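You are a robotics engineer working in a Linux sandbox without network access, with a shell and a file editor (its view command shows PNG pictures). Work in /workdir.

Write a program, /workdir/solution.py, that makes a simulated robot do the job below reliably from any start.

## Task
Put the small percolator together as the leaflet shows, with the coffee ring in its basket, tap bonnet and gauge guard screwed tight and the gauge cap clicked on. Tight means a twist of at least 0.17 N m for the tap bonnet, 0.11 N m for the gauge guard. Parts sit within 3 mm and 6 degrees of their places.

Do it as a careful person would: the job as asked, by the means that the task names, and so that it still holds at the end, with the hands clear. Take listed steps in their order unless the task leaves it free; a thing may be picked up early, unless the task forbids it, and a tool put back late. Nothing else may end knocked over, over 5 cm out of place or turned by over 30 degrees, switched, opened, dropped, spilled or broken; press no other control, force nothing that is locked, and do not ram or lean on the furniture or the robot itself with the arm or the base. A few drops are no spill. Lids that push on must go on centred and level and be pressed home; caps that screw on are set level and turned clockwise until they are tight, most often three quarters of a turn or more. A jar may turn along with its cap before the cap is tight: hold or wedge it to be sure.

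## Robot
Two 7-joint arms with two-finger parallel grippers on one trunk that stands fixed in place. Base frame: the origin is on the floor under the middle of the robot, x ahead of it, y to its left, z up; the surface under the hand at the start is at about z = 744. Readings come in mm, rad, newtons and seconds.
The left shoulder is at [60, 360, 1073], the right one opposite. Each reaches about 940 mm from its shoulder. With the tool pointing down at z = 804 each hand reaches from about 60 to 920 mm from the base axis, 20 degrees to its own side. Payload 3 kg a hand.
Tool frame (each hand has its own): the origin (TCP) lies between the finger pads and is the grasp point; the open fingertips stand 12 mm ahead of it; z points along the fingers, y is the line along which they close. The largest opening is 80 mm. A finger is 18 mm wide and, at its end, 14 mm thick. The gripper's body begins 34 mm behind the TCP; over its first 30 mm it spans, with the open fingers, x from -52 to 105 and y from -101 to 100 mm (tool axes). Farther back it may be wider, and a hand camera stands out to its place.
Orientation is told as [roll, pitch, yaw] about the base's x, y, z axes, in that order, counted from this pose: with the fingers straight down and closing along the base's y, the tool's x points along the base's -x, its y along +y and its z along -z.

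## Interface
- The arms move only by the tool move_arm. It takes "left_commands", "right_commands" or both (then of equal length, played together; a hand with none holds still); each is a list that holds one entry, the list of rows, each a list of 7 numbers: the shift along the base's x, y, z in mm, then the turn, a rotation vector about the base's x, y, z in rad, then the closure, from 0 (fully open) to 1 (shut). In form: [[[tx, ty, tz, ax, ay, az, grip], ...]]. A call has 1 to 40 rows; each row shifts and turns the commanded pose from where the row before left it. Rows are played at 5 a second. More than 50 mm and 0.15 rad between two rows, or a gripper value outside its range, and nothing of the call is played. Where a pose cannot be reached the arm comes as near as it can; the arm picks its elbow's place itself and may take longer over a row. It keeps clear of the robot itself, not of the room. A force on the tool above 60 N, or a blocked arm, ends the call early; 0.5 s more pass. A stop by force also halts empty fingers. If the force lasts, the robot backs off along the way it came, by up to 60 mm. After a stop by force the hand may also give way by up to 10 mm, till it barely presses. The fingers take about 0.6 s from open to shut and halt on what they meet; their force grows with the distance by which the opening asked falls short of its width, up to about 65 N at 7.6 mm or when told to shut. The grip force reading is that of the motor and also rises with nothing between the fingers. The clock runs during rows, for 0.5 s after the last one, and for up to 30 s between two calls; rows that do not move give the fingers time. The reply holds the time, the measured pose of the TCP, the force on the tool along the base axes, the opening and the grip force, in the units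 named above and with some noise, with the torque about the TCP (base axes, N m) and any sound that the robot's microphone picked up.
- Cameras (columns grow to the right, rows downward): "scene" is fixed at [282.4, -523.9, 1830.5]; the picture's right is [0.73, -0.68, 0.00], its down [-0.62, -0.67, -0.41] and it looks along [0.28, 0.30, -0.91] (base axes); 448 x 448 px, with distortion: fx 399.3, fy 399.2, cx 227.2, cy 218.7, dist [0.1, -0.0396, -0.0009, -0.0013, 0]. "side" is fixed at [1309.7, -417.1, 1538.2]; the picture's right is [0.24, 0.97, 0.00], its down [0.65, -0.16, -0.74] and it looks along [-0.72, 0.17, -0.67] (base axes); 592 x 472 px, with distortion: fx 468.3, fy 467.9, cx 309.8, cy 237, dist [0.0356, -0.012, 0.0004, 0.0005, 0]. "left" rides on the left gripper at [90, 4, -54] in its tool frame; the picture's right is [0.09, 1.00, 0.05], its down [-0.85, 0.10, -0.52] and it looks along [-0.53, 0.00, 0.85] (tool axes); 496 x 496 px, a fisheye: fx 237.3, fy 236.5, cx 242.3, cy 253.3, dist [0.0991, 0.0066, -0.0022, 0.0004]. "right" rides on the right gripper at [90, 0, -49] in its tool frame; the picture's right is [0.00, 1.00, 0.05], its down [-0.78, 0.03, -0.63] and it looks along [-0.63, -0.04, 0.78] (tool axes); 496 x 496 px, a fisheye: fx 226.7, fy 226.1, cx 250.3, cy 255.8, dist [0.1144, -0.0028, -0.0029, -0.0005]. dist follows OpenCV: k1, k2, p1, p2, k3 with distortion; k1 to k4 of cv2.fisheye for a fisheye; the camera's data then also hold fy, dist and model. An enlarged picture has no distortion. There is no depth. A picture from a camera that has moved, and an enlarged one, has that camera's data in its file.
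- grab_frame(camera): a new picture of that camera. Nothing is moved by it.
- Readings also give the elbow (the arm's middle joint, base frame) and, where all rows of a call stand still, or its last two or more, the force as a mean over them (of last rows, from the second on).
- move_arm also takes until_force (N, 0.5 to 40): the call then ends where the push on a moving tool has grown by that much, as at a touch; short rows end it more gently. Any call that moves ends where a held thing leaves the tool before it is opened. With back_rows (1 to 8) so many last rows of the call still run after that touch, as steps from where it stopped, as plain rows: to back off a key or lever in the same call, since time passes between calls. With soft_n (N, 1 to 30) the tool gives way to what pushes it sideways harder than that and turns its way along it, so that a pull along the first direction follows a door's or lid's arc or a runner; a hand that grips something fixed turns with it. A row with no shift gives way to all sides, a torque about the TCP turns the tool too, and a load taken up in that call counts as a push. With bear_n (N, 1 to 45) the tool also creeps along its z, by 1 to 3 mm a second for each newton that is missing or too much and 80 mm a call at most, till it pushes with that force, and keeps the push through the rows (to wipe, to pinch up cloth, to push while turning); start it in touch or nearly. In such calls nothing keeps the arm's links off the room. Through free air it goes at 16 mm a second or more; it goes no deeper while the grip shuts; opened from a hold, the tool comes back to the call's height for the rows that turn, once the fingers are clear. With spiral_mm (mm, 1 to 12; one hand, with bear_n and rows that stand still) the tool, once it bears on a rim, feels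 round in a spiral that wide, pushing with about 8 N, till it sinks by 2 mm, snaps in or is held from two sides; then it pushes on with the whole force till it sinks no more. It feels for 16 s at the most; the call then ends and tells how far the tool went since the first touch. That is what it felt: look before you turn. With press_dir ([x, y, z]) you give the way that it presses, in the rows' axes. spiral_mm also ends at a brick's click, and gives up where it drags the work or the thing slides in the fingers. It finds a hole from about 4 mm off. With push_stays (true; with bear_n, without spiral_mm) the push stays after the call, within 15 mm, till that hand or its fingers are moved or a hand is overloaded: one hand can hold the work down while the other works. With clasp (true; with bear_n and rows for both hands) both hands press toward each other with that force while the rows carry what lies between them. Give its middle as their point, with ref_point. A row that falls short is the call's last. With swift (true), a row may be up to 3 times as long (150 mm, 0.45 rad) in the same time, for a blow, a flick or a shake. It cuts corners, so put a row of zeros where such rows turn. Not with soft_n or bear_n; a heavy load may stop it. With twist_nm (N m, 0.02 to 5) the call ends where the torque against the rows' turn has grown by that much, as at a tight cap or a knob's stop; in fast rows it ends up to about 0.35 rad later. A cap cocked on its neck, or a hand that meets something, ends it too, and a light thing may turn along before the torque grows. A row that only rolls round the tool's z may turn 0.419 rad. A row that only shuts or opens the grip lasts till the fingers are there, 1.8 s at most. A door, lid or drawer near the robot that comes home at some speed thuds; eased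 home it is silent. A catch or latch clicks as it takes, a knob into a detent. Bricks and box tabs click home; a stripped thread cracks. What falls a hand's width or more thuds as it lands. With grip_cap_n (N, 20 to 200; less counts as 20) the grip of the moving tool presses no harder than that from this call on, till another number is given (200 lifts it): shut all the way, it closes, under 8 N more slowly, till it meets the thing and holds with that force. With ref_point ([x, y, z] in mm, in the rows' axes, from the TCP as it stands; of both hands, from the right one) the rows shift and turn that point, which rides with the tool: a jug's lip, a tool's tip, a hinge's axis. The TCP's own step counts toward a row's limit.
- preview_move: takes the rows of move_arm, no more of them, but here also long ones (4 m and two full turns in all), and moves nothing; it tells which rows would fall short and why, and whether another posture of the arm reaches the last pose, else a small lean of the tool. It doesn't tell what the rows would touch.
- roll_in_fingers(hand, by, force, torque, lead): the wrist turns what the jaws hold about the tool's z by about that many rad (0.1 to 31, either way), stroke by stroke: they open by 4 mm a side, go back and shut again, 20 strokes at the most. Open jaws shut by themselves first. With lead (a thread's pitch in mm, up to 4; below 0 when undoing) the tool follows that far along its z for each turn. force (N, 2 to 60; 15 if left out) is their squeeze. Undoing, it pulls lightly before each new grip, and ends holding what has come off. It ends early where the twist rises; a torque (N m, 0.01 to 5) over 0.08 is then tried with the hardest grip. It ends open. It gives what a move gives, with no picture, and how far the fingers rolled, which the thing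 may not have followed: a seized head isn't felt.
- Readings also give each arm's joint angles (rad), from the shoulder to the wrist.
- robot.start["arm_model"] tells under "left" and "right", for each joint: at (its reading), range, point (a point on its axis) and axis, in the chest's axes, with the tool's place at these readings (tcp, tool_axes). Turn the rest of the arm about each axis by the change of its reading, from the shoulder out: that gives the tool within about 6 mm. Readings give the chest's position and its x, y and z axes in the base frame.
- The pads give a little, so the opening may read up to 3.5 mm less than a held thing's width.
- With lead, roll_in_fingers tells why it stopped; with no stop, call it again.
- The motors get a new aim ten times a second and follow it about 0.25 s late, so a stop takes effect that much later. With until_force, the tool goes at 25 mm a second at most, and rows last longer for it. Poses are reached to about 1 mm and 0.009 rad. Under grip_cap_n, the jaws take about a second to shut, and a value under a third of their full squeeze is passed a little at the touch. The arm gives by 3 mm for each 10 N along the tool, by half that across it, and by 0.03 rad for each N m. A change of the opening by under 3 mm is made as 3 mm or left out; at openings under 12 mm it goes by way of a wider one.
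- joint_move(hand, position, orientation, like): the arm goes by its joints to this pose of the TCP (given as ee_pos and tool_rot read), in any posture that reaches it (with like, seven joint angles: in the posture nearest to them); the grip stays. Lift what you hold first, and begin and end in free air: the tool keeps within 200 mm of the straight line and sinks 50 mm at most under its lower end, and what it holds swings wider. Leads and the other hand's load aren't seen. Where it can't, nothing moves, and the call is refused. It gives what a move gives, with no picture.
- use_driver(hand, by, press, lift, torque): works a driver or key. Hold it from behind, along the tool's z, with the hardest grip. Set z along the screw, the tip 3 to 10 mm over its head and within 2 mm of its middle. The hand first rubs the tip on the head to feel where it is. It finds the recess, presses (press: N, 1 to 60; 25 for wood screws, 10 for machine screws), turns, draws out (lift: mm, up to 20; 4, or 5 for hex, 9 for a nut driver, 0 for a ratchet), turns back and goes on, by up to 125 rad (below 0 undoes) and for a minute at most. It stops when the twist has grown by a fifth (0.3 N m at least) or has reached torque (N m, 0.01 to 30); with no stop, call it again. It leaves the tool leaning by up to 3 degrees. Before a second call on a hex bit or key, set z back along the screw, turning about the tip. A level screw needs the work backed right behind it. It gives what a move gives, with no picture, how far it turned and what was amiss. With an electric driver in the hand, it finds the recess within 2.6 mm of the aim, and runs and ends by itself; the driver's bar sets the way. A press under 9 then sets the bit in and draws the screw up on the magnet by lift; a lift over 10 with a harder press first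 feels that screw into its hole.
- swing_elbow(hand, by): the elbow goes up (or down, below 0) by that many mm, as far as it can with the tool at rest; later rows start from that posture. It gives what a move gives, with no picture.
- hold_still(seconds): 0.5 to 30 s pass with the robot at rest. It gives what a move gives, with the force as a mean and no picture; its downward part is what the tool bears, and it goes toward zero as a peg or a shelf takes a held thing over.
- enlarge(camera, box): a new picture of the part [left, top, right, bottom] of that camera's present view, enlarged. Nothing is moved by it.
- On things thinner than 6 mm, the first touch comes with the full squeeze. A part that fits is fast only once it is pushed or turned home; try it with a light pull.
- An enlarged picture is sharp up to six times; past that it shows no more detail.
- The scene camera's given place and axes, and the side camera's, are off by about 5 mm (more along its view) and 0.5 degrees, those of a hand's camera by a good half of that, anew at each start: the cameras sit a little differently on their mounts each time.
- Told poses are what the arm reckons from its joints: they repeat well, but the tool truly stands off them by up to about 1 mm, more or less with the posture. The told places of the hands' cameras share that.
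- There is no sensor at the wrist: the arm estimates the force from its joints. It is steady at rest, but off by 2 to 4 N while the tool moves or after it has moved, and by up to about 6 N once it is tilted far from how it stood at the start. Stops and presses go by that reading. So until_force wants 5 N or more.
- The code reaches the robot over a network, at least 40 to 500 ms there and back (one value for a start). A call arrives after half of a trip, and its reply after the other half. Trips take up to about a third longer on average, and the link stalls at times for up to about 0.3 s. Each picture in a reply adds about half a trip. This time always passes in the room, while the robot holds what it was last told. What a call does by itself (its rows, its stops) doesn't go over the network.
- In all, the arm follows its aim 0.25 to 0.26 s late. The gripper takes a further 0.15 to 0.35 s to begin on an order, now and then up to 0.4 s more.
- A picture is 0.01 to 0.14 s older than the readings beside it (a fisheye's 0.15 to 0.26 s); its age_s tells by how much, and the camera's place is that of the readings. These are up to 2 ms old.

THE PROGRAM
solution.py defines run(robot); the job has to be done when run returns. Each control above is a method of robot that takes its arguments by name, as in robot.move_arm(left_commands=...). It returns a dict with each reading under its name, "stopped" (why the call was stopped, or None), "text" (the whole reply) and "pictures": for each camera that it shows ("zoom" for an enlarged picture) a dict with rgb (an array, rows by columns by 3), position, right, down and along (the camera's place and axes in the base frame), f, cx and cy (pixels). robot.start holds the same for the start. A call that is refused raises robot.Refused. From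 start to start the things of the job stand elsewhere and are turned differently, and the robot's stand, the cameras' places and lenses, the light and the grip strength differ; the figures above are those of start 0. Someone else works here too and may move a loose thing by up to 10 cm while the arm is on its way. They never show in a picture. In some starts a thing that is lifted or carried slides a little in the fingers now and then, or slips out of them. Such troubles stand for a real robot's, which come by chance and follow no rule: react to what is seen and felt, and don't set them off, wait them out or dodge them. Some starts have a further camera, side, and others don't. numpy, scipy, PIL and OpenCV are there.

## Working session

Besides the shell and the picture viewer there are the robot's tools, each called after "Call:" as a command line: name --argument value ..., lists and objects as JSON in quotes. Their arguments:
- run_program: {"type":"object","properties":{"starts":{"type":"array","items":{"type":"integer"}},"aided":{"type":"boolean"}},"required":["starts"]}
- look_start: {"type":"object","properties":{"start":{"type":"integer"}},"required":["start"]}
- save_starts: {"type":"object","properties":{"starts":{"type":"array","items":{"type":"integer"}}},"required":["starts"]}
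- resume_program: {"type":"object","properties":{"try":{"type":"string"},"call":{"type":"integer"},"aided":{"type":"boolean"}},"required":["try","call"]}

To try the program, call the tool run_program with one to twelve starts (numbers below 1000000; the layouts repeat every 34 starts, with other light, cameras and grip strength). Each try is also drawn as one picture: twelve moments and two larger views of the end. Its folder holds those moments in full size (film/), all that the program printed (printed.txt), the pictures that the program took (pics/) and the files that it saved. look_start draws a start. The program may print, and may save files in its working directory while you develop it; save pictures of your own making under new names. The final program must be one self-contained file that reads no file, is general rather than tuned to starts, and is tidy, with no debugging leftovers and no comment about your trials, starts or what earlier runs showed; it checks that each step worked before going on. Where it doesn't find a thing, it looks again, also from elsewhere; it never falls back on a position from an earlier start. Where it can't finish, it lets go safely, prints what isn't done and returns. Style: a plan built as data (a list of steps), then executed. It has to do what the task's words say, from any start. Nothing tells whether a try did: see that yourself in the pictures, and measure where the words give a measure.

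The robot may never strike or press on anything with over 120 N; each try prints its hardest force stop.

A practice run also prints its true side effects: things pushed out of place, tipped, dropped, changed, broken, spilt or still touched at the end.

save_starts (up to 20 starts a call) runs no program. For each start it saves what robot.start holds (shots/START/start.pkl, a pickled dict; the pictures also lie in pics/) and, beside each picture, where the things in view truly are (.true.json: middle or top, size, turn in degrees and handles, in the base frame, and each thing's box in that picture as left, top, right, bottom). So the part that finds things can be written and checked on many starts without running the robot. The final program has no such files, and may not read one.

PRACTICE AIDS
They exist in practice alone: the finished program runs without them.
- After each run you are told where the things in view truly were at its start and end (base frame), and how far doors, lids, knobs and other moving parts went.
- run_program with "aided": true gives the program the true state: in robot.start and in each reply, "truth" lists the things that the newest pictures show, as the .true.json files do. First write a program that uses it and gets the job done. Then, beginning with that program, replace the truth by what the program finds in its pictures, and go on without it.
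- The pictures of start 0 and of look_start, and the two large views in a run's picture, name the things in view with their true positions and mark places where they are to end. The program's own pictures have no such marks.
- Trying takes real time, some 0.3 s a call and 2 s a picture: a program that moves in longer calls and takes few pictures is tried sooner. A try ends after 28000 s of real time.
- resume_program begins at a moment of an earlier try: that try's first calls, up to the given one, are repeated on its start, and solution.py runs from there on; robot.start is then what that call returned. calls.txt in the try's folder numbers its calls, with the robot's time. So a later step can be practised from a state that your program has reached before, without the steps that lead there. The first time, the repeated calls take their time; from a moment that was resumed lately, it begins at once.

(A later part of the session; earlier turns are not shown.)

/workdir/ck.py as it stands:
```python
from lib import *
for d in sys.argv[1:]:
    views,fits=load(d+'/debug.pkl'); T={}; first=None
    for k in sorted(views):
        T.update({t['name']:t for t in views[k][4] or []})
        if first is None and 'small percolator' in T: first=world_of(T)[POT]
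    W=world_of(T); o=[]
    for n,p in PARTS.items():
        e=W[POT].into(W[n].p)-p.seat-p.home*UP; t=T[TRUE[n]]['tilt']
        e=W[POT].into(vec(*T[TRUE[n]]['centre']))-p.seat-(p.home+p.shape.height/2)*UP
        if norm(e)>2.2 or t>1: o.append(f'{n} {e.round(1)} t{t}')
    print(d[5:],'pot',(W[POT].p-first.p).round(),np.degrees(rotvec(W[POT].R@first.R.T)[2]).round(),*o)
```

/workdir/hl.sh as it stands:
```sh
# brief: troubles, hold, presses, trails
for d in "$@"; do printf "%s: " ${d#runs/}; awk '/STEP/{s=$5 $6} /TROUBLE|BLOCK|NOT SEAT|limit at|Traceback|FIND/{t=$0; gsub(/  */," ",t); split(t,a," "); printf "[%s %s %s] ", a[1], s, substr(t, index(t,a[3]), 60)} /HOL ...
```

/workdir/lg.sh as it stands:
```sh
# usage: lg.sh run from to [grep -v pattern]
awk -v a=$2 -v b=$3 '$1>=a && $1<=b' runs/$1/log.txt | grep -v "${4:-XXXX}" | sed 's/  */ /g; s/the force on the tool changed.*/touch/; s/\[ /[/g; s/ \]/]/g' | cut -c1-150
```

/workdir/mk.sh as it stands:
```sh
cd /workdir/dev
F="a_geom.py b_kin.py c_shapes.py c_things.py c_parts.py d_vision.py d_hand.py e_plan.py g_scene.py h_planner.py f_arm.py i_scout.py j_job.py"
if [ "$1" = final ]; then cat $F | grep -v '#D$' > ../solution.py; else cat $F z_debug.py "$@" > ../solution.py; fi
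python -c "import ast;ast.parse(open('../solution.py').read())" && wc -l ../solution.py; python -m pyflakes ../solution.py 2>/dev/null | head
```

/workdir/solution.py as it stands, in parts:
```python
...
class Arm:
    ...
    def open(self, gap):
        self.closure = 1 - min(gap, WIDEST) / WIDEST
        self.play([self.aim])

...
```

Call:
run_program --starts '[163,164,165,166,167,168]' --aided true

```text
start 163: the program ran to its end; ended at 990 s after 629 calls; force stops 0; side effects: none; picture: runs/077_start163/film.png
truly, at the start (base frame, mm): pump stem middle [791.0, -124.0, 816.0], turned 77.0 degrees; stem spring middle [734.0, -123.0, 749.0], turned -73.0 degrees; coffee basket middle [783.0, 23.0, 765.0], turned -119.0 degrees; coffee filter ring middle [586.0, -509.0, 750.0], turned -162.0 degrees; spreader plate middle [664.0, -62.0, 749.0], turned -128.0 degrees; percolator lid middle [651.0, -654.0, 764.0], turned -3.0 degrees; tap seat cup middle [628.0, 105.0, 760.0], turned 5.0 degrees; tap spring middle [692.0, 22.0, 748.0], turned -28.0 degrees; sight tube middle [677.0, -540.0, 804.0], turned 86.0 degrees; tap bonnet middle [651.0, 71.0, 769.0], turned -15.0 degrees; gauge guard middle [763.0, -558.0, 803.0], turned -108.0 degrees; gauge cap middle [506.0, -581.0, 753.0], turned -45.0 degrees; small percolator middle [749.0, -297.0, 849.0], turned -147.0 degrees; basket tray middle [721.0, -23.0, 743.0], turned -102.0 degrees
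truly, at the end (base frame, mm): pump stem middle [762.0, -322.0, 874.0], turned 78.0 degrees; stem spring middle [762.0, -322.0, 878.0], turned -76.0 degrees; coffee basket middle [762.0, -322.0, 910.0], turned -119.0 degrees; coffee filter ring middle [762.0, -321.0, 898.0], turned 165.0 degrees; spreader plate middle [762.0, -322.0, 937.0], turned -128.0 degrees; percolator lid middle [761.0, -321.0, 978.0], turned -1.0 degrees; tap seat cup middle [689.0, -215.0, 830.0], turned -23.0 degrees; tap spring middle [688.0, -216.0, 834.0], turned -99.0 degrees; sight tube middle [643.0, -311.0, 891.0], turned 86.0 degrees; tap bonnet middle [688.0, -215.0, 854.0], turned -118.0 degrees; gauge guard middle [643.0, -310.0, 882.0], turned -108.0 degrees; gauge cap middle [643.0, -310.0, 949.0], turned -45.0 degrees

start 164: the program ran to its end; ended at 969 s after 637 calls; force stops 0; side effects: none; picture: runs/077_start164/film.png
truly, at the start (base frame, mm): pump stem middle [619.0, 128.0, 814.0], turned 40.0 degrees; stem spring middle [574.0, 154.0, 747.0], turned 178.0 degrees; coffee basket middle [572.0, 271.0, 764.0], turned 34.0 degrees; coffee filter ring middle [565.0, -329.0, 748.0], turned -119.0 degrees; spreader plate middle [462.0, 164.0, 747.0], turned -52.0 degrees; percolator lid middle [681.0, -459.0, 763.0], turned 64.0 degrees; tap seat cup middle [448.0, 286.0, 758.0], turned -147.0 degrees; tap spring middle [572.0, 370.0, 742.0], turned -171.0 degrees; sight tube middle [681.0, -301.0, 803.0], turned 167.0 degrees; tap bonnet middle [405.0, 268.0, 767.0], turned 149.0 degrees; gauge guard middle [737.0, -323.0, 802.0], turned 52.0 degrees; gauge cap middle [512.0, -448.0, 751.0], turned -128.0 degrees; small percolator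 middle [631.0, -81.0, 848.0], turned -127.0 degrees; basket tray middle [525.0, 209.0, 741.0], turned -87.0 degrees; lid tray middle [629.0, -413.0, 747.0], turned -95.0 degrees; percolator leaflet middle [852.0, 200.0, 868.0], turned -82.0 degrees
truly, at the end (base frame, mm): pump stem middle [646.0, -92.0, 872.0], turned 43.0 degrees; stem spring middle [646.0, -92.0, 876.0], turned 162.0 degrees; coffee basket middle [646.0, -92.0, 908.0], turned 39.0 degrees; coffee filter ring middle [645.0, -92.0, 896.0], turned -72.0 degrees; spreader plate middle [646.0, -91.0, 935.0], turned -50.0 degrees; percolator lid middle [646.0, -92.0, 976.0], turned 65.0 degrees; tap seat cup middle [539.0, -19.0, 828.0], turned -41.0 degrees; tap spring middle [539.0, -19.0, 832.0], turned -123.0 degrees; sight tube middle [531.0, -124.0, 889.0], turned 167.0 degrees; tap bonnet middle [539.0, -19.0, 852.0], turned -88.0 degrees; gauge guard middle [532.0, -124.0, 880.0], turned 53.0 degrees; gauge cap middle [532.0, -124.0, 946.0], turned -128.0 degrees

start 165: the program ran to its end; ended at 1154 s after 667 calls; force stops 0; side effects: none; picture: runs/077_start165/film.png
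truly, at the start (base frame, mm): pump stem middle [800.0, -126.0, 823.0], turned 124.0 degrees; stem spring middle [715.0, -186.0, 756.0], turned 3.0 degrees; coffee basket middle [785.0, -4.0, 772.0], turned 70.0 degrees; coffee filter ring middle [473.0, -596.0, 757.0], turned -122.0 degrees; spreader plate middle [633.0, -85.0, 756.0], turned -111.0 degrees; percolator lid middle [599.0, -680.0, 771.0], turned 119.0 degrees; tap seat cup middle [671.0, 48.0, 767.0], turned -138.0 degrees; tap spring middle [602.0, 0.0, 755.0], turned 131.0 degrees; sight tube middle [560.0, -561.0, 811.0], turned -34.0 degrees; tap bonnet middle [628.0, 59.0, 764.0], turned -54.0 degrees; gauge guard middle [670.0, -553.0, 810.0], turned -95.0 degrees; gauge cap middle [420.0, -764.0, 760.0], turned 63.0 degrees; small percolator middle [637.0, -356.0, 856.0], turned -111.0 degrees
truly, at the end (base frame, mm): pump stem middle [662.0, -366.0, 881.0], turned 123.0 degrees; stem spring middle [662.0, -365.0, 885.0], turned -27.0 degrees; coffee basket middle [662.0, -366.0, 917.0], turned 69.0 degrees; coffee filter ring middle [661.0, -366.0, 905.0], turned -120.0 degrees; spreader plate middle [662.0, -366.0, 944.0], turned -111.0 degrees; percolator lid middle [661.0, -365.0, 984.0], turned 119.0 degrees; tap seat cup middle [541.0, -319.0, 837.0], turned -124.0 degrees; tap spring middle [540.0, -318.0, 841.0], turned 84.0 degrees; sight tube middle [558.0, -422.0, 897.0], turned -33.0 degrees; tap bonnet middle [541.0, -318.0, 861.0], turned 105.0 degrees; gauge guard middle [558.0, -423.0, 888.0], turned -140.0 degrees; gauge cap middle [558.0, -423.0, 955.0], turned 78.0 degrees; lid tray middle [544.0, -661.0, 756.0], turned -92.0 degrees

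start 166: the program ran to its end; ended at 1012 s after 594 calls; force stops 0; side effects: none; picture: runs/077_start166/film.png
truly, at the start (base frame, mm): pump stem middle [790.0, -76.0, 816.0], turned 97.0 degrees; stem spring middle [732.0, -78.0, 749.0], turned -129.0 degrees; coffee basket middle [749.0, 73.0, 766.0], turned -86.0 degrees; coffee filter ring middle [548.0, -441.0, 750.0], turned 171.0 degrees; spreader plate middle [639.0, -76.0, 749.0], turned -6.0 degrees; percolator lid middle [622.0, -586.0, 765.0], turned 70.0 degrees; tap seat cup middle [726.0, 225.0, 756.0], turned 12.0 degrees; tap spring middle [746.0, -48.0, 748.0], turned 174.0 degrees; sight tube middle [667.0, -453.0, 805.0], turned 50.0 degrees; tap bonnet middle [582.0, 38.0, 769.0], turned -84.0 degrees; gauge guard middle [734.0, -474.0, 804.0], turned 25.0 degrees; gauge cap middle [472.0, -575.0, 753.0], turned -48.0 degrees; basket tray middle [692.0, -1.0, 743.0], turned -84.0 degrees; small percolator middle [710.0, -280.0, 850.0], turned -98.0 degrees; lid tray middle [608.0, -538.0, 749.0], turned -108.0 degrees
truly, at the end (base frame, mm): pump stem middle [734.0, -285.0, 874.0], turned 94.0 degrees; stem spring middle [735.0, -285.0, 878.0], turned -123.0 degrees; coffee basket middle [734.0, -285.0, 911.0], turned -87.0 degrees; coffee filter ring middle [736.0, -284.0, 898.0], turned -137.0 degrees; spreader plate middle [734.0, -284.0, 937.0], turned -9.0 degrees; percolator lid middle [734.0, -283.0, 978.0], turned 64.0 degrees; tap seat cup middle [606.0, -260.0, 830.0], turned 15.0 degrees; tap spring middle [607.0, -260.0, 834.0], turned -145.0 degrees; sight tube middle [641.0, -360.0, 891.0], turned 51.0 degrees; tap bonnet middle [607.0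, -260.0, 854.0], turned -127.0 degrees; gauge guard middle [641.0, -359.0, 882.0], turned 9.0 degrees; gauge cap middle [641.0, -359.0, 949.0], turned -34.0 degrees

start 167: the program ran to its end; ended at 1025 s after 580 calls; force stops 0; side effects: none; picture: runs/077_start167/film.png
truly, at the start (base frame, mm): pump stem middle [785.0, -127.0, 820.0], turned -90.0 degrees; stem spring middle [630.0, 112.0, 753.0], turned -97.0 degrees; coffee basket middle [789.0, 7.0, 770.0], turned 129.0 degrees; coffee filter ring middle [506.0, -553.0, 754.0], turned 143.0 degrees; spreader plate middle [643.0, -67.0, 753.0], turned 56.0 degrees; percolator lid middle [612.0, -670.0, 769.0], turned -71.0 degrees; tap seat cup middle [862.0, -108.0, 761.0], turned 94.0 degrees; tap spring middle [735.0, -71.0, 752.0], turned -138.0 degrees; sight tube middle [594.0, -526.0, 809.0], turned 122.0 degrees; tap bonnet middle [621.0, 63.0, 773.0], turned -121.0 degrees; gauge guard middle [688.0, -531.0, 808.0], turned -21.0 degrees; gauge cap middle [488.0, -687.0, 757.0], turned -10.0 degrees; small percolator middle [637.0, -310.0, 854.0], turned -110.0 degrees; basket tray middle [717.0, -24.0, 747.0], turned -103.0 degrees; lid tray middle [580.0, -622.0, 753.0], turned -95.0 degrees
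truly, at the end (base frame, mm): pump stem middle [664.0, -320.0, 878.0], turned -90.0 degrees; stem spring middle [663.0, -320.0, 882.0], turned -96.0 degrees; coffee basket middle [664.0, -320.0, 915.0], turned 131.0 degrees; coffee filter ring middle [665.0, -320.0, 902.0], turned 164.0 degrees; spreader plate middle [665.0, -321.0, 941.0], turned 57.0 degrees; percolator lid middle [662.0, -320.0, 982.0], turned -69.0 degrees; tap seat cup middle [540.0, -277.0, 834.0], turned 93.0 degrees; tap spring middle [540.0, -278.0, 838.0], turned -105.0 degrees; sight tube middle [561.0, -382.0, 895.0], turned 122.0 degrees; tap bonnet middle [541.0, -278.0, 858.0], turned -136.0 degrees; gauge guard middle [562.0, -381.0, 886.0], turned 9.0 degrees; gauge cap middle [562.0, -381.0, 953.0], turned -11.0 degrees; lid tray middle [580.0, -622.0, 753.0], turned -95.0 degrees

start 168: the program ran to its end; ended at 1008 s after 659 calls; force stops 1, the hardest at 60 N; side effects: none; picture: runs/077_start168/film.png
truly, at the start (base frame, mm): pump stem middle [584.0, 100.0, 828.0], turned -160.0 degrees; stem spring middle [607.0, 163.0, 761.0], turned 4.0 degrees; coffee basket middle [592.0, 272.0, 777.0], turned -50.0 degrees; coffee filter ring middle [436.0, -298.0, 762.0], turned -69.0 degrees; spreader plate middle [472.0, 188.0, 761.0], turned 149.0 degrees; percolator lid middle [539.0, -420.0, 776.0], turned -107.0 degrees; tap seat cup middle [560.0, 162.0, 772.0], turned -166.0 degrees; tap spring middle [447.0, 368.0, 760.0], turned 103.0 degrees; sight tube middle [528.0, -303.0, 816.0], turned 122.0 degrees; tap bonnet middle [456.0, 322.0, 781.0], turned 51.0 degrees; gauge guard middle [601.0, -288.0, 815.0], turned -122.0 degrees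; gauge cap middle [377.0, -488.0, 765.0], turned -136.0 degrees; basket tray middle [538.0, 226.0, 755.0], turned -98.0 degrees; small percolator middle [535.0, -71.0, 861.0], turned -85.0 degrees; lid tray middle [498.0, -384.0, 761.0], turned -92.0 degrees
truly, at the end (base frame, mm): pump stem middle [560.0, -69.0, 886.0], turned -157.0 degrees; stem spring middle [560.0, -69.0, 890.0], turned -2.0 degrees; coffee basket middle [560.0, -69.0, 922.0], turned -52.0 degrees; coffee filter ring middle [560.0, -70.0, 910.0], turned -89.0 degrees; spreader plate middle [559.0, -69.0, 949.0], turned 150.0 degrees; percolator lid middle [560.0, -70.0, 990.0], turned -105.0 degrees; tap seat cup middle [431.0, -81.0, 842.0], turned -172.0 degrees; tap spring middle [431.0, -80.0, 846.0], turned -154.0 degrees; sight tube middle [491.0, -167.0, 902.0], turned 122.0 degrees; tap bonnet middle [431.0, -80.0, 866.0], turned -160.0 degrees; gauge guard middle [491.0, -166.0, 894.0], turned -126.0 degrees; gauge cap middle [491.0, -166.0, 960.0], turned -120.0 degrees
```

```bash
cd /workdir; python3 ck.py runs/077*; sh hl.sh runs/077*; for r in runs/077*; do echo $r; tail -n 3 $r/printed.txt | cut -c1-200; done; grep -n -i "stopped\|force" runs/077_start168/log.txt | head -20
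```

```text
077_start163 pot [-3. -3.  0.] 1.0 coffee ring [ 2.1 -1.5  0.8] t0 lid [ 2.7 -0.7  0.2] t0
077_start164 pot [-6.  6.  0.] 3.0 coffee ring [2.1 1.5 0.8] t0 sight tube [2.3 0.6 0.2] t0
077_start165 pot [0. 1. 0.] 0.0 coffee ring [2.2 1.7 0.8] t0 lid [ 2.5  0.7 -0.8] t0
077_start166 pot [-3. -1.  0.] -3.0 lid [ 1.4 -2.2  0.2] t0
077_start167 pot [ 1. -1.  0.] 1.0 lid [2.9 0.7 0.2] t0
077_start168 pot [-2. -1.  0.] 0.0 spreader plate [ 2.3 -0.7  0.4] t0 gauge guard [ 2.  -1.2  0.2] t0 sight tube [ 2.1 -0.2 -0.8] t0 gauge cap [ 2.  -1.2 -0.4] t0
077_start163: l18:-1 l32:-1 l45:-1 HOLD right 100.05 s18:3 s27:-1 s27:-1 lean 1.4 g18:0 
077_start164: [139 coffeering TROUBLE the right arm was held up on its way (stopped in row] [141 coffeering FIND coffee ring [ 541. -350.6 786.8] 180.0] l18:2 l32:2 l45:2 HOLD right 103.61 s18:13 s27:-0 s27:-0 lean 1.6 HOLD right 121.42 g18:-0 
077_start165: [42  FIND bonnet [698.98 -56.55 744.18] 300] l18:-0 l32:-0 l45:-0 HOLD right 72.93 s18:-1 s27:-1 lean 1.0 HOLD right 89.88 [484 gaugeguard BLOCKED 89.26] [493 gaugeguard BLOCKED 89.2] g18:1 g32:1 g45:-0 
077_start166: l18:2 l32:2 l45:1 HOLD right 62.78 s18:-0 s27:-1 lean 1.5 g18:0 
077_start167: l18:1 l32:1 l45:1 twist lean 1.0 HOLD right 90.06 g18:0 
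077_start168: [226 lid > move_arm stopped in row 12 (right hand): the force on the ] l18:2 l32:2 l45:2 HOLD right 77.33 s18:6 s27:-0 s27:-0 lean 0.6 [334 bonnet BLOCKED 98.34] HOLD right 69.27 [481 gaugeguard TROUBLE the right arm was held up on its way (stopped in row] [483 gaugeguard FIND gauge guard [ 601.4 -288.5 901.2] 180.0] g18:0 g32:-0 g45:-1 
runs/077_start163
runs/077_start164
runs/077_start165
runs/077_start166
runs/077_start167
runs/077_start168
106: 108  134    > move_arm stopped in row 35 (left hand): the force on the tool changed by as much as was asked; the commanded pose now lies on the row's line, as far along as the tool got
218: 226  283    > move_arm stopped in row 12 (right hand): the force on the tool passed its limit at 60 N (the readings are from after the stop); the commanded pose is now the measured one
243: 259  336    > move_arm stopped in row 14 (left hand): the force on the tool changed by as much as was asked; the commanded pose now lies on the row's line, as far along as the tool got
248: 264  350    > move_arm stopped in row 10 (right hand): the force on the tool changed by as much as was asked; the commanded pose now lies on the row's line, as far along as the tool got
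307: 333  467    > move_arm stopped in row 19 (left hand): the force on the tool changed by as much as was asked; the commanded pose now lies on the row's line, as far along as the tool got
318: 342  477    > move_arm stopped in row 21 (left hand): the force on the tool changed by as much as was asked; the commanded pose now lies on the row's line, as far along as the tool got
393: 439  657    > move_arm stopped in row 12 (right hand): the force on the tool changed by as much as was asked; the commanded pose now lies on the row's line, as far along as the tool got
429: 481  730    > move_arm stopped in row 4 (right hand): the held thing left the tool; the commanded pose is now the measured one
430: 481  730   TROUBLE the right arm was held up on its way (stopped in row 4 (right hand): the held thing left the tool; the commanded pose is now the measured one)
448: 503  756    > move_arm stopped in row 10 (right hand): the force on the tool changed by as much as was asked; the commanded pose now lies on the row's line, as far along as the tool got
571: 643  981    > move_arm stopped in row 21 (right hand): the force on the tool changed by as much as was asked; the commanded pose now lies on the row's line, as far along as the tool got
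576: 649  989    > move_arm stopped in row 11 (right hand): the force on the tool changed by as much as was asked; the commanded pose now lies on the row's line, as far along as the tool got
```

```bash
cd /workdir && sh lg.sh 077_start168 205 232 "refine\|suspect\|examine\|tray" | cut -c1-260; cat ck.py
```

```text
 207 255 plan right direct [45. 0. 0.] [45. 0. -0.] 0.45
 209 258 at lid m 0.74 s 0.98 d [0.1 -0. -0.1] lean 0.0 err [0.1 -0.2 1.3] #126
 210 260 shut gap 33.3 miss [-0.35 -0.26 0.]
 211 260 held lid m 0.69 s 0.90 d [0.1 -0. -0.2] lean 0.3 err [0.1 -1. 1.2] #127
 212 262 travel right [630.49 0.35 1064.85] [45. 0. -0.]
 214 267 held lid m 0.61 s 0.90 d [0. 0.1 -0.2] lean 0.3 err [-0.5 0.1 0.8] #128
 216 267 pot percolator m 0.61 s 0.13 d [-1.5 -1. -1.2] lean 0.0 err [-1.6 0.3 -1.8] #129
 216 267 travel right [562.39 -69.26 1021.82] [45. 0. -0.]
 218 270 held lid m 0.61 s 0.90 d [-0. -0.1 -0.] lean 0.4 err [0.4 -0.3 0.6] #130
 218 270 pot percolator m 0.64 s 0.41 d [-0.3 -0. 0.] lean 0.0 err [-1.9 0.2 -1.8] #131
 220 274 lowered to 217.51 floor 215.0 off [0.05 1.53] F [0.9 4.3 0.4]
 221 274 held lid m 0.60 s 0.91 d [-0.7 0.4 3.2] lean 1.0 err [-0.4 -0.1 1.1] #132
 221 274 TRUE [0.52 1.44 218.5] tilt 1 yaw -106.0 pot [562.39 -66.52 749.] -85.0
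 224 277 trails 0.66 lid m 0.10 s 0.91 d [0.2 5.7 -0.7] lean 1.6 err [-0.9 2.9 37.3] #133
 226 283 > move_arm stopped in row 12 (right hand): the force on the tool passed its limit at 60 N (the readings are from after the stop); the command
 227 286 pressed 18 short 2.1 0.5 0.8 F [-6.2 -0.6 17.2]
 228 288 pressed 32 short 2.1 0.6 0.8 F [-10.1 -3.1 32.2]
 229 290 pressed 45 short 2.1 0.7 0.9 F [-13.3 -5.4 45.3]
from lib import *
for d in sys.argv[1:]:
    views,fits=load(d+'/debug.pkl'); T={}; first=None
    for k in sorted(views):
        T.update({t['name']:t for t in views[k][4] or []})
        if first is None and 'small percolator' in T: first=world_of(T)[POT]
    W=world_of(T); o=[]
    for n,p in PARTS.items():
        e=W[POT].into(W[n].p)-p.seat-p.home*UP; t=T[TRUE[n]]['tilt']
        e=W[POT].into(vec(*T[TRUE[n]]['centre']))-p.seat-(p.home+p.shape.height/2)*UP
        if norm(e)>2.2 or t>1: o.append(f'{n} {e.round(1)} t{t}')
    print(d[5:],'pot',(W[POT].p-first.p).round(),np.degrees(rotvec(W[POT].R@first.R.T)[2]).round(),*o)
```

```bash
cd /workdir && cat dev/f_arm.py
```

```text
# ---------------------------------------------------------------- the hands

LIGHT_GRIP, GRIP, FIRM_GRIP, TOUCH = 20, 25, 55, 6.5  # N
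GIVE = 0.58  # the arm gives by so many mm for each N


class Arm:
    def __init__(self, robot, side):
        self.robot, self.side, self.reply = robot, side, robot.start
        self.chain, self.aim, self.settled = Chain(robot.start, side), self.pose, True
        self.closure, self.clicked = 1 - min(self.gap, WIDEST) / WIDEST, False

    def reading(self, name):
        return np.array(self.reply[f"{self.side}_{name}"], float)

    @property
    def pose(self):
        axes = Rotation.from_euler("xyz", self.reading("tool_rot")).as_matrix() @ TOOL_DOWN
        return Pose(self.reading("ee_pos"), axes)

    @property
    def stance(self):
        return stance_of(self.aim)

    @property
    def joints(self):
        return self.reading("joint angles")[None]

    @property
    def wound(self):
        """Whether the shoulder has swung over or the wrist has flipped."""
        q = self.joints[0]
        return abs(q[2]) > 1.3 or q[5] < 0 and abs(q[4]) > 1.5

    @property
    def gap(self):
        return float(self.reading("finger_gap"))

    def offset(self, stance):
        """How far the hand is from being right over or under this stance, turns counted in."""
        return norm((stance.p - self.aim.p)[:2]) + 100 * norm((stance.pose.R - self.aim.R).ravel())

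    def ask(self, control, **arguments):
        try:
            reply = getattr(self.robot, control)(**arguments)
        except self.robot.Refused as refusal:
            raise Trouble(f"{control} was refused: {refusal}") from None
        self.clicked |= bool(re.search("heard:.*(snap|click)", reply["text"]))
        return reply

    def act(self, control, **arguments):
        self.reply, self.settled = self.ask(control, **arguments), False
        D.acted(self, control, arguments)  #D

    def play(self, poses, **options):
        """Goes through the poses, a row each; tells why it stopped early, or None."""
        for first in range(0, len(poses), 40):
            chunk = poses[first:first + 40]
            rows = [[*map(float, b.p - a.p), *map(float, rotvec(b.R @ a.R.T)), self.closure]
                    for a, b in zip([self.aim] + chunk, chunk)]
            self.act("move_arm", **{f"{self.side}_commands": [rows]}, **options)
            now, moved = self.pose, norm(chunk[-1].p - self.aim.p) > 5
            miss, free = norm(now.p - chunk[-1].p), moved and norm(self.reading("ft_force")) < TOUCH
            # Rows add up, so the aim is drawn to where the hand comes to rest in free air.
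            self.aim = now if self.reply["stopped"] or miss > 15 else between(chunk[-1], now, free * np.clip(miss / 4, 0.35, 1))
            if self.reply["stopped"]:
                return self.reply["stopped"]
        return None

    def go(self, goal, step=35, **options):
        return self.play(line(self.aim, goal, step), **options)

    def shift(self, shift, step=35, **options):
        return self.go(self.aim.shifted(shift), step, **options)

    def follow(self, stances):
        """Travels along a route, and raises the elbow whenever it has sunk aside."""
        poses = [self.aim]
        for stance in stances:
            poses += line(poses[-1], stance.pose, 42)
        poses = poses[1:]
        while poses:
            if len(poses) > 4 and abs(self.joints[0, 2]) > 0.3:
                self.act("swing_elbow", hand=self.side, by=150)
            q, count = self.joints, 0
            while count < len(poses) and (count < 4 or abs(q[0, 2]) < 0.55):
                q, _ = self.chain.solve(poses[count].p[None], poses[count].R[None], q, 3)
                count += 1
            stop = self.play(poses[:count])
            if stop or norm(self.pose.p - poses[count - 1].p) > 10:
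                raise Trouble(f"the {self.side} arm was held up on its way ({stop})")
            poses = poses[count:]

    def climb(self, height):
        """Raises the hand by shoulder and elbow alone, as the wrist may stand at its limits; tells how far it falls short."""
        for _ in range(10):
            if height - self.aim.p[2] > 10:
                at, _, points, axes = (each[0] for each in self.chain.forward(self.joints))
                levers = np.cross(axes[:4], at - points[:4])
                turns = levers @ np.linalg.solve(levers.T @ levers + 900 * np.eye(3), min(40, height - self.aim.p[2]) * UP)
                self.go(Pose(self.aim.p + turns @ levers, turn(turns @ axes[:4]) @ self.aim.R))
        return height - self.aim.p[2]

    def repose(self, stance):
        """Goes by the joints to the usual posture for an upright stance."""
        like = self.chain.posture(stance.p[None], stance.angles[None])[0][0]
        self.act("joint_move", hand=self.side, position=stance.p.tolist(), orientation=[0, 0, float(stance.yaw)], like=like.tolist())
        D.log("  REPOSED", self.side, self.joints, self.pose.p - stance.p)  #D
        self.aim = self.pose

    def bear(self, force, **options):
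        """Presses straight down with this force."""
        self.play([self.aim] * 9, bear_n=min(force, 45), press_dir=[0, 0, -1], **options)
        if not self.reply["stopped"]:
            self.aim = self.aim.shifted((self.pose.p[2] - GIVE * self.reading("ft_force")[2] - self.aim.p[2]) * UP)
            if force > 45:
                self.shift(GIVE * (45 - force) * UP, 1)

    def ease(self, goal):
        """Takes off the push that is left where something has held the hand up short of this goal."""
        if (short := self.pose.p[2] - goal.p[2]) > 1.5:
            self.shift(min(short - 0.7, 3) * UP)

    def tug(self):
        """Pulls lightly at what the fingers hold; tells whether it stays where it is."""
        low = self.pose.p[2]
        self.shift(3.5 * UP, 1)
        risen = self.pose.p[2] - low
        D.log("  TUG", risen, self.reading("ft_force"))  #D
        self.shift(-3.5 * UP, 1)
        return risen < 0.8

    def open(self, gap):
        self.closure = 1 - min(gap, WIDEST) / WIDEST
        self.play([self.aim])

    def shut(self, force, then=()):
        self.closure = 1.0
        self.play([self.aim, *then], grip_cap_n=max(force, LIGHT_GRIP))


class Hand(Arm):
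    """An arm with its camera, and the part that it holds with that part's pose in the tool's frame."""

    def __init__(self, robot, side):
        super().__init__(robot, side)
        self.lens = View(robot.start["pictures"][side])
        self.bracket, self.mount = self.pose.inverse() @ self.lens.camera, ORIGIN
        self.part = self.held = self.first_view = None

    def shoot(self, control, name, **arguments):
        if not self.settled:
            time.sleep(0.25)  # a picture is that much older than its readings
            self.settled = True
        view = View(self.ask(control, camera=self.side, **arguments)["pictures"][name], self.mount)
        view.tool = view.camera @ (self.bracket @ self.mount).inverse()
        view.covers = [(hand_shape(round(self.gap)), view.tool)]
        D.shot(self, view)  #D
        return view

    def frame(self):
        return self.shoot("grab_frame", self.side)

    def zoom(self, points, margin=8):
        """An enlarged view of these points and so many mm around them."""
        points = (self.pose @ self.bracket @ self.mount).into(points)
        pixels = self.lens.project(self.lens.camera.out(points))
        margin *= self.lens.focal[0] / norm(points.mean(0))
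        middle = (pixels.min(0) + pixels.max(0)) / 2
        half = np.maximum(pixels.max(0) - middle + margin, 30)
        low, high = (middle - half).clip(10, self.lens.size - 70), (middle + half).clip(70, self.lens.size - 10)
        return self.shoot("enlarge", "zoom", box=[int(edge) for edge in (*low, *high)])

    def calibrate(self):
        if self.gap < WIDEST - 1:
            self.open(WIDEST)
        corners = vec(*[(x, y, z) for x in (-12, 14) for y, z in ((36, 16), (58, 16), (40, -34), (72, -34))])
        views = [self.zoom(self.pose.out(corners * (1, sign, 1)), 0) for sign in (1, -1)]
        for view in views:
            view.covers = []
        mount, match = find_mount(views, views[0].tool, round(self.gap))
        D.log("mount", self.side, match, mount.p, np.degrees(rotvec(mount.R)))  #D
        if match > SEEN:
            self.mount = self.mount @ mount
        return match > SEEN

    def past_part(self, view):
        """The view with the held part blocking it."""
        view = copy(view)
        view.covers = view.covers + [(self.part.shape, view.tool @ self.held)]
        return view

    def feel(self):
        if not max(EMPTY, self.part.width - 7) < self.gap < self.part.width + 3:
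            raise Trouble(f"the {self.part.name} is not between the fingers")

    def refit(self, things, slide, view=None):
        """Finds anew how the held part lies in the fingers; it may have slid by so much along its axis."""
        self.feel()
        part = self.part
        view = view or self.zoom((self.pose @ self.held).out(part.shape.cloud))
        tool, pose, spin = view.tool, view.tool @ self.held, 0.1 * (part.shape.spins > 1)
        about = pose @ upright(pose.into(tool.p)[2] * UP, heading(tool.R[:, 1] @ pose.R) - pi / 2)
        shape = part.shape
        if part.soft:
            pose, shapes = Pose(pose.p, about.R), [shape.squeezed(share) for share in span(0.48, 0.88, 0.04)]
            shape = max(shapes, key=lambda one: Fitting(one, pose, [view], (0.4, 0.6, 0.3, 0.01, 0.01, 0), things, about).solve(1).match)
        fit = Fitting(shape, pose, [view], (1.2, 0.6, slide, 0.012, 0.03, spin), things, about).solve(3)
        if fit.sight < 0.3:
            return
        if fit.match < SURE:
            slid = best_of(Fitting(shape, pose, [view], (5, 1.5, 6, 0.08, 0.25, 4 * spin), things, about).solve(reach)
                           for reach in (6, 0.5 * shape.size))
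            fit = slid if slid.match > max(fit.match + 0.06, 0.42) else fit
        D.fit("held", part.name, fit, pose, tool)  #D
        if fit.match < FAINT:
            raise Trouble(f"the {part.name} is not seen in the fingers")
        self.held = tool.inverse() @ fit.pose

    def trails(self, part, left, things):
        """Whether the part that was let go at this pose has come along."""
        poses = self.pose @ self.held, left
        view = self.zoom(np.concatenate([pose.out(part.shape.cloud) for pose in poses]))
        came, stayed = (Fitting(part.shape, pose, [view], (3, 3, 1.2, 0.04, 0.04, 0), things).solve(6) for pose in poses)
        D.fit("trails %.2f" % stayed.match, part.name, came, poses[0])  #D
        return came.sight > 0.3 and came.match > max(0.45, stayed.match + 0.1)
```

```bash
cd /workdir && sed -n 222,232p runs/077_start168/calls.txt | cut -c1-700; grep -n "" runs/077_start168/log.txt | sed -n 214,226p | cut -c1-300; cat dev/z_debug.py | head -80
```

```text
222 276.0 s move_arm
223 277.4 s move_arm
224 277.7 s enlarge
225 280.4 s move_arm
226 283.3 s move_arm
227 285.6 s move_arm
228 288.0 s move_arm
229 290.4 s move_arm
230 292.7 s move_arm
231 293.9 s move_arm
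232 295.3 s move_arm
214: 220  274   lowered to 217.51 floor 215.0 off [0.05 1.53] F [0.9 4.3 0.4]
215: 221  274     held lid m 0.60 s 0.91 d [-0.7  0.4  3.2] lean 1.0 err [-0.4 -0.1  1.1] #132
216: 221  274    TRUE [  0.52   1.44 218.5 ] tilt 1 yaw -106.0 pot [562.39 -66.52 749.  ] -85.0
217: 224  277     trails 0.66 lid m 0.10 s 0.91 d [ 0.2  5.7 -0.7] lean 1.6 err [-0.9  2.9 37.3] #133
218: 226  283    > move_arm stopped in row 12 (right hand): the force on the tool passed its limit at 60 N (the readings are from after the stop); the commanded pose is now the measured one
219: 227  286   pressed 18 short 2.1 0.5 0.8 F [-6.2 -0.6 17.2]
220: 228  288   pressed 32 short 2.1 0.6 0.8 F [-10.1  -3.1  32.2]
221: 229  290   pressed 45 short 2.1 0.7 0.9 F [-13.3  -5.4  45.3]
222: 234  295     pot percolator m 0.63 s 0.41 d [1.9 2.2 0.9] lean 0.0 err [-1.4 -0.4 -0.9] #134
223: 234  295     inspect lid m 0.67 s 0.94 d [0.2 1.4 1.1] lean 0.2 err [-0.1 -0.4  0.2] #135
224: 234  295   off [-0.28 -1.33  1.08] 0.21
225: 234  295    TRUE [  0.35  -0.55 217.5 ] tilt 0 yaw -107.0 pot [562.39 -65.52 749.  ] -85.0
226: 234  295 STEP fit seat cup


import pickle, traceback
np.set_printoptions(suppress=True)
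TRUE = {"pump stem": "pump stem", "stem spring": "stem spring", "basket": "coffee basket", "coffee ring": "coffee filter ring",
        "spreader plate": "spreader plate", "lid": "percolator lid", "seat cup": "tap seat cup", "tap spring": "tap spring",
        "bonnet": "tap bonnet", "gauge guard": "gauge guard", "sight tube": "sight tube", "gauge cap": "gauge cap"}
def world_of(T):
    W = {}
    for n, m in TRUE.items():
        if m in T:
            t = T[m]
            R = turn(rad(t["yaw"]) * UP) @ turn(vec(0, rad(t["tilt"]) * (t["tilt"] > 25), 0))
            W[n] = Pose(vec(*t["centre"]) - R[:, 2] * t["size"][2] / 2, R)
    if "small percolator" in T:
        t = T["small percolator"]; a = rad(t["yaw"])
        W["percolator"] = upright((t["centre"][0] - 28.5 * sin(a), t["centre"][1] + 28.5 * cos(a), t["foot_top_z"][0]), a - pi / 2)
    for n in TRAYS:
        if n in T: W[n] = upright((*T[n]["centre"][:2], T[n]["foot_top_z"][0]), rad(T[n]["yaw"] + 90))
    return W
def flat(p): return None if p is None else (p.p, p.R)
class Debug:
    def __init__(s): s.lines, s.T, s.time, s.calls, s.views, s.fits, s.last, s.raw = [], {}, 0.0, 0, {}, [], None, {}
    def wrap(s, robot):
        s.states = {}
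        class Proxy:
            start, Refused = robot.start, robot.Refused
            def __getattr__(_, name):
                def call(**k):
                    r = getattr(robot, name)(**k); s.calls += 1; s.last = r
                    s.time = r.get("time", s.time)
                    if r.get("pictures"): s.T.update({t["name"]: t for t in r.get("truth") or []})
                    return r
                return call
        s.T.update({t["name"]: t for t in robot.start.get("truth") or []})
        return Proxy()
    def log(s, *a):
        line = "%4d %4.0f " % (s.calls, s.time) + " ".join(str(np.round(x, 2)) if isinstance(x, (np.ndarray, float)) else str(x) for x in a)
        with open("log.txt", "a") as f: f.write(" ".join(line.split("\n")) + "\n")
    def dump(s, job, step):
        st = {k: v for k, v in job.robot.start.items() if k in ("arm_model", "chest axes", "chest position")}
        st["pictures"] = {h.side: {k: v for k, v in job.robot.start["pictures"][h.side].items() if k != "rgb"} for h in job.hands}
        sc = job.scene
        s.states[step[:2]] = (s.calls, st, sc.table, {k: flat(v) for k, v in sc.poses.items()}, list(sc.seated),
                              [(flat(h.bracket), flat(h.mount), flat(h.aim), h.closure, {k: v for k, v in h.reply.items() if k.startswith(h.side) or k == "stopped"}) for h in job.hands])
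    def acted(s, arm, control, k):
        r = arm.reply; heard = [l for l in r["text"].split("\n") if l.startswith("heard")]
        if r["stopped"] or heard: s.log("   >", control, str(r["stopped"])[:300], *heard)
    def shot(s, hand, view):
        pic = list(s.last["pictures"].values())[0]; view.id = s.calls
        s.views[view.id] = ({k: v for k, v in pic.items() if k != "rgb"}, flat(hand.mount), round(hand.gap), flat(view.tool), s.last.get("truth"), len(s.views) + 1)
    def fit(s, tag, name, fit, guess, tool=None, at=None):
        W = world_of(s.T); at = SHAPES[name].height / 2 * UP if at is None else at
        R = np.eye(3) if tool is None else turn(stance_of(tool).yaw * UP)
        err = "err %s" % np.round((fit.pose.out(at) - W[name].out(at)) @ R, 1) if name in W else ""
        s.log("   ", tag, name, "m %.2f s %.2f" % (fit.match, fit.sight), "d", np.round((fit.pose.out(at) - guess.out(at)) @ R, 1), "lean %.1f" % np.degrees(fit.pose.lean), err, "#%d" % len(s.fits))
        s.fits.append((tag, name, s.raw.get(id(fit), (None, None))[1], flat(fit.pose), fit.match)); s.raw.clear()
    def truly(s, part):
        W = world_of(s.T)
        if part.name in W and POT in W:
            t = s.T[TRUE[part.name]]; s.log("   TRUE", W[POT].into(W[part.name].p) - part.seat, "tilt", t["tilt"], "yaw", t["yaw"], "pot", W[POT].p, s.T["small percolator"]["yaw"])
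    def scene(s, scene):
        W = world_of(s.T); s.log("SCENE table", scene.table, *["%s %s" % (n, np.round(p.p - W[n].p, 1) if n in W else np.round(p.p)) for n, p in scene.poses.items()])
D = Debug()
NAMES = {id(v): k for k, v in SHAPES.items()}
_solve = Fitting.solve
def solve(self, reach):
    fit = _solve(self, reach)
    D.raw[id(fit)] = fit, (flat(self.about @ self.within), [(getattr(v, "id", None), [(NAMES[id(a)], flat(b)) for a, b in v.covers[1:]]) for v in self.views], self.doubt,
                      [(NAMES[id(a)], flat(b)) for a, b in self.things], flat(self.about), reach)
    return fit
Fitting.solve = solve
_run = run
def run(robot):
    try: _run(robot)
    except Exception: print(traceback.format_exc()[-900:]); D.log(traceback.format_exc())
    D.log("END"); pickle.dump((D.views, D.fits), open("debug.pkl", "wb")); pickle.dump(D.states, open("states.pkl", "wb"))
```

```bash
cd /workdir && grep -B3 -A1 "passed its limit" runs/0[3-7]*/log.txt | cut -c1-220 | head -70
```

```text
runs/042_start50/log.txt- 220  296   travel right [ 607.02  -84.76 1014.04] [-15.   0.  -0.]
runs/042_start50/log.txt- 222  299     held lid m 0.57 s 0.91 d [ 0.1 -0.  -0.2] lean 0.3 err [-1.5 -0.3  0.8] #115
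runs/042_start50/log.txt- 222  299     pot percolator m 0.63 s 0.26 d [-0.1 -0.1 -0. ] lean 0.0 err [-2.3 -1.4 -0. ] #116
runs/042_start50/log.txt: 223  303    > move_arm stopped in row 13 (right hand): the force on the tool passed its limit at 60 N (the readings are from after the stop); the commanded pose is now the measured one
runs/042_start50/log.txt- 223  303   lowered to 217.66 floor 215.0 off [-0.04  1.46] F [ 1.   3.8 -0.3]
--
runs/042_start66/log.txt- 241  347     held lid m 0.62 s 0.93 d [-0.3  0.4  2.7] lean 1.6 err [0.1 0.3 0.8] #144
runs/042_start66/log.txt- 241  347    TRUE [  1.52   1.36 219.5 ] tilt 2 yaw -108.0 pot [562.39 -66.52 749.  ] -85.0
runs/042_start66/log.txt- 242  350   pressed 18 short 0.78 F [-2.2  2.2 16.2] gap 33.2
runs/042_start66/log.txt: 243  351    > move_arm stopped in row 3 (right hand): the force on the tool passed its limit at 89 N (the readings are from after the stop); the commanded pose is now the measured one
runs/042_start66/log.txt- 243  351   pressed 28 short -1.22 F [ 0.6 -1.  -0.5] gap 33.9
--
runs/077_start168/log.txt- 221  274     held lid m 0.60 s 0.91 d [-0.7  0.4  3.2] lean 1.0 err [-0.4 -0.1  1.1] #132
runs/077_start168/log.txt- 221  274    TRUE [  0.52   1.44 218.5 ] tilt 1 yaw -106.0 pot [562.39 -66.52 749.  ] -85.0
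runs/077_start168/log.txt- 224  277     trails 0.66 lid m 0.10 s 0.91 d [ 0.2  5.7 -0.7] lean 1.6 err [-0.9  2.9 37.3] #133
runs/077_start168/log.txt: 226  283    > move_arm stopped in row 12 (right hand): the force on the tool passed its limit at 60 N (the readings are from after the stop); the commanded pose is now the measured one
runs/077_start168/log.txt- 227  286   pressed 18 short 2.1 0.5 0.8 F [-6.2 -0.6 17.2]
```

```bash
cd /workdir && cp -r dev dev_old11 && sh mk.sh final && cp solution.py final_v2.py && grep -n "D\.\|#D\|truth\|open(\"\|pickle" solution.py | head; python3 - <<'E'
import ast,re
src=open('solution.py').read(); t=ast.parse(src)
names=[]
for n in ast.walk(t):
    if isinstance(n,(ast.FunctionDef,ast.ClassDef)): names.append(n.name)
    if isinstance(n,(ast.Import,ast.ImportFrom)): names+= [a.asname or a.name for a in n.names]
for n in t.body:
    if isinstance(n,ast.Assign):
        for x in n.targets:
            names+=[y.id for y in ast.walk(x) if isinstance(y,ast.Name)]
print([n for n in set(names) if len(re.findall(r'\b'+re.escape(n)+r'\b',src))<2])
print(max(map(len,src.split('\n'))))
E
sed -n 1,40p solution.py
```

```text
2419 ../solution.py
['__matmul__']
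137
"""Puts the small percolator together as its leaflet shows.

Lengths are in mm and angles in rad. A part's frame has its origin in the middle of its
foot and its z along its axis; the pot's x points at the tap.
"""
import re
import time
from contextlib import contextmanager, nullcontext, suppress
from copy import copy
from dataclasses import dataclass, field, replace
from functools import cached_property, lru_cache, partial
from itertools import islice
from math import atan2, ceil, cos, pi, radians as rad, sin

import cv2
import numpy as np
from scipy.spatial import cKDTree
from scipy.spatial.transform import Rotation


class Trouble(Exception):
    """Something did not work; the text says what."""


class PotGone(Trouble):
    """The pot has to be sought anew."""


class OutOfReach(Trouble):
    """A place cannot be looked at."""


class DeadEnd(Trouble):
    """A trouble that trying again does not mend."""


# ---------------------------------------------------------------- geometry

UP = np.array([0.0, 0.0, 1.0])
TOOL_DOWN = np.diag([-1.0, 1.0, -1.0])
```

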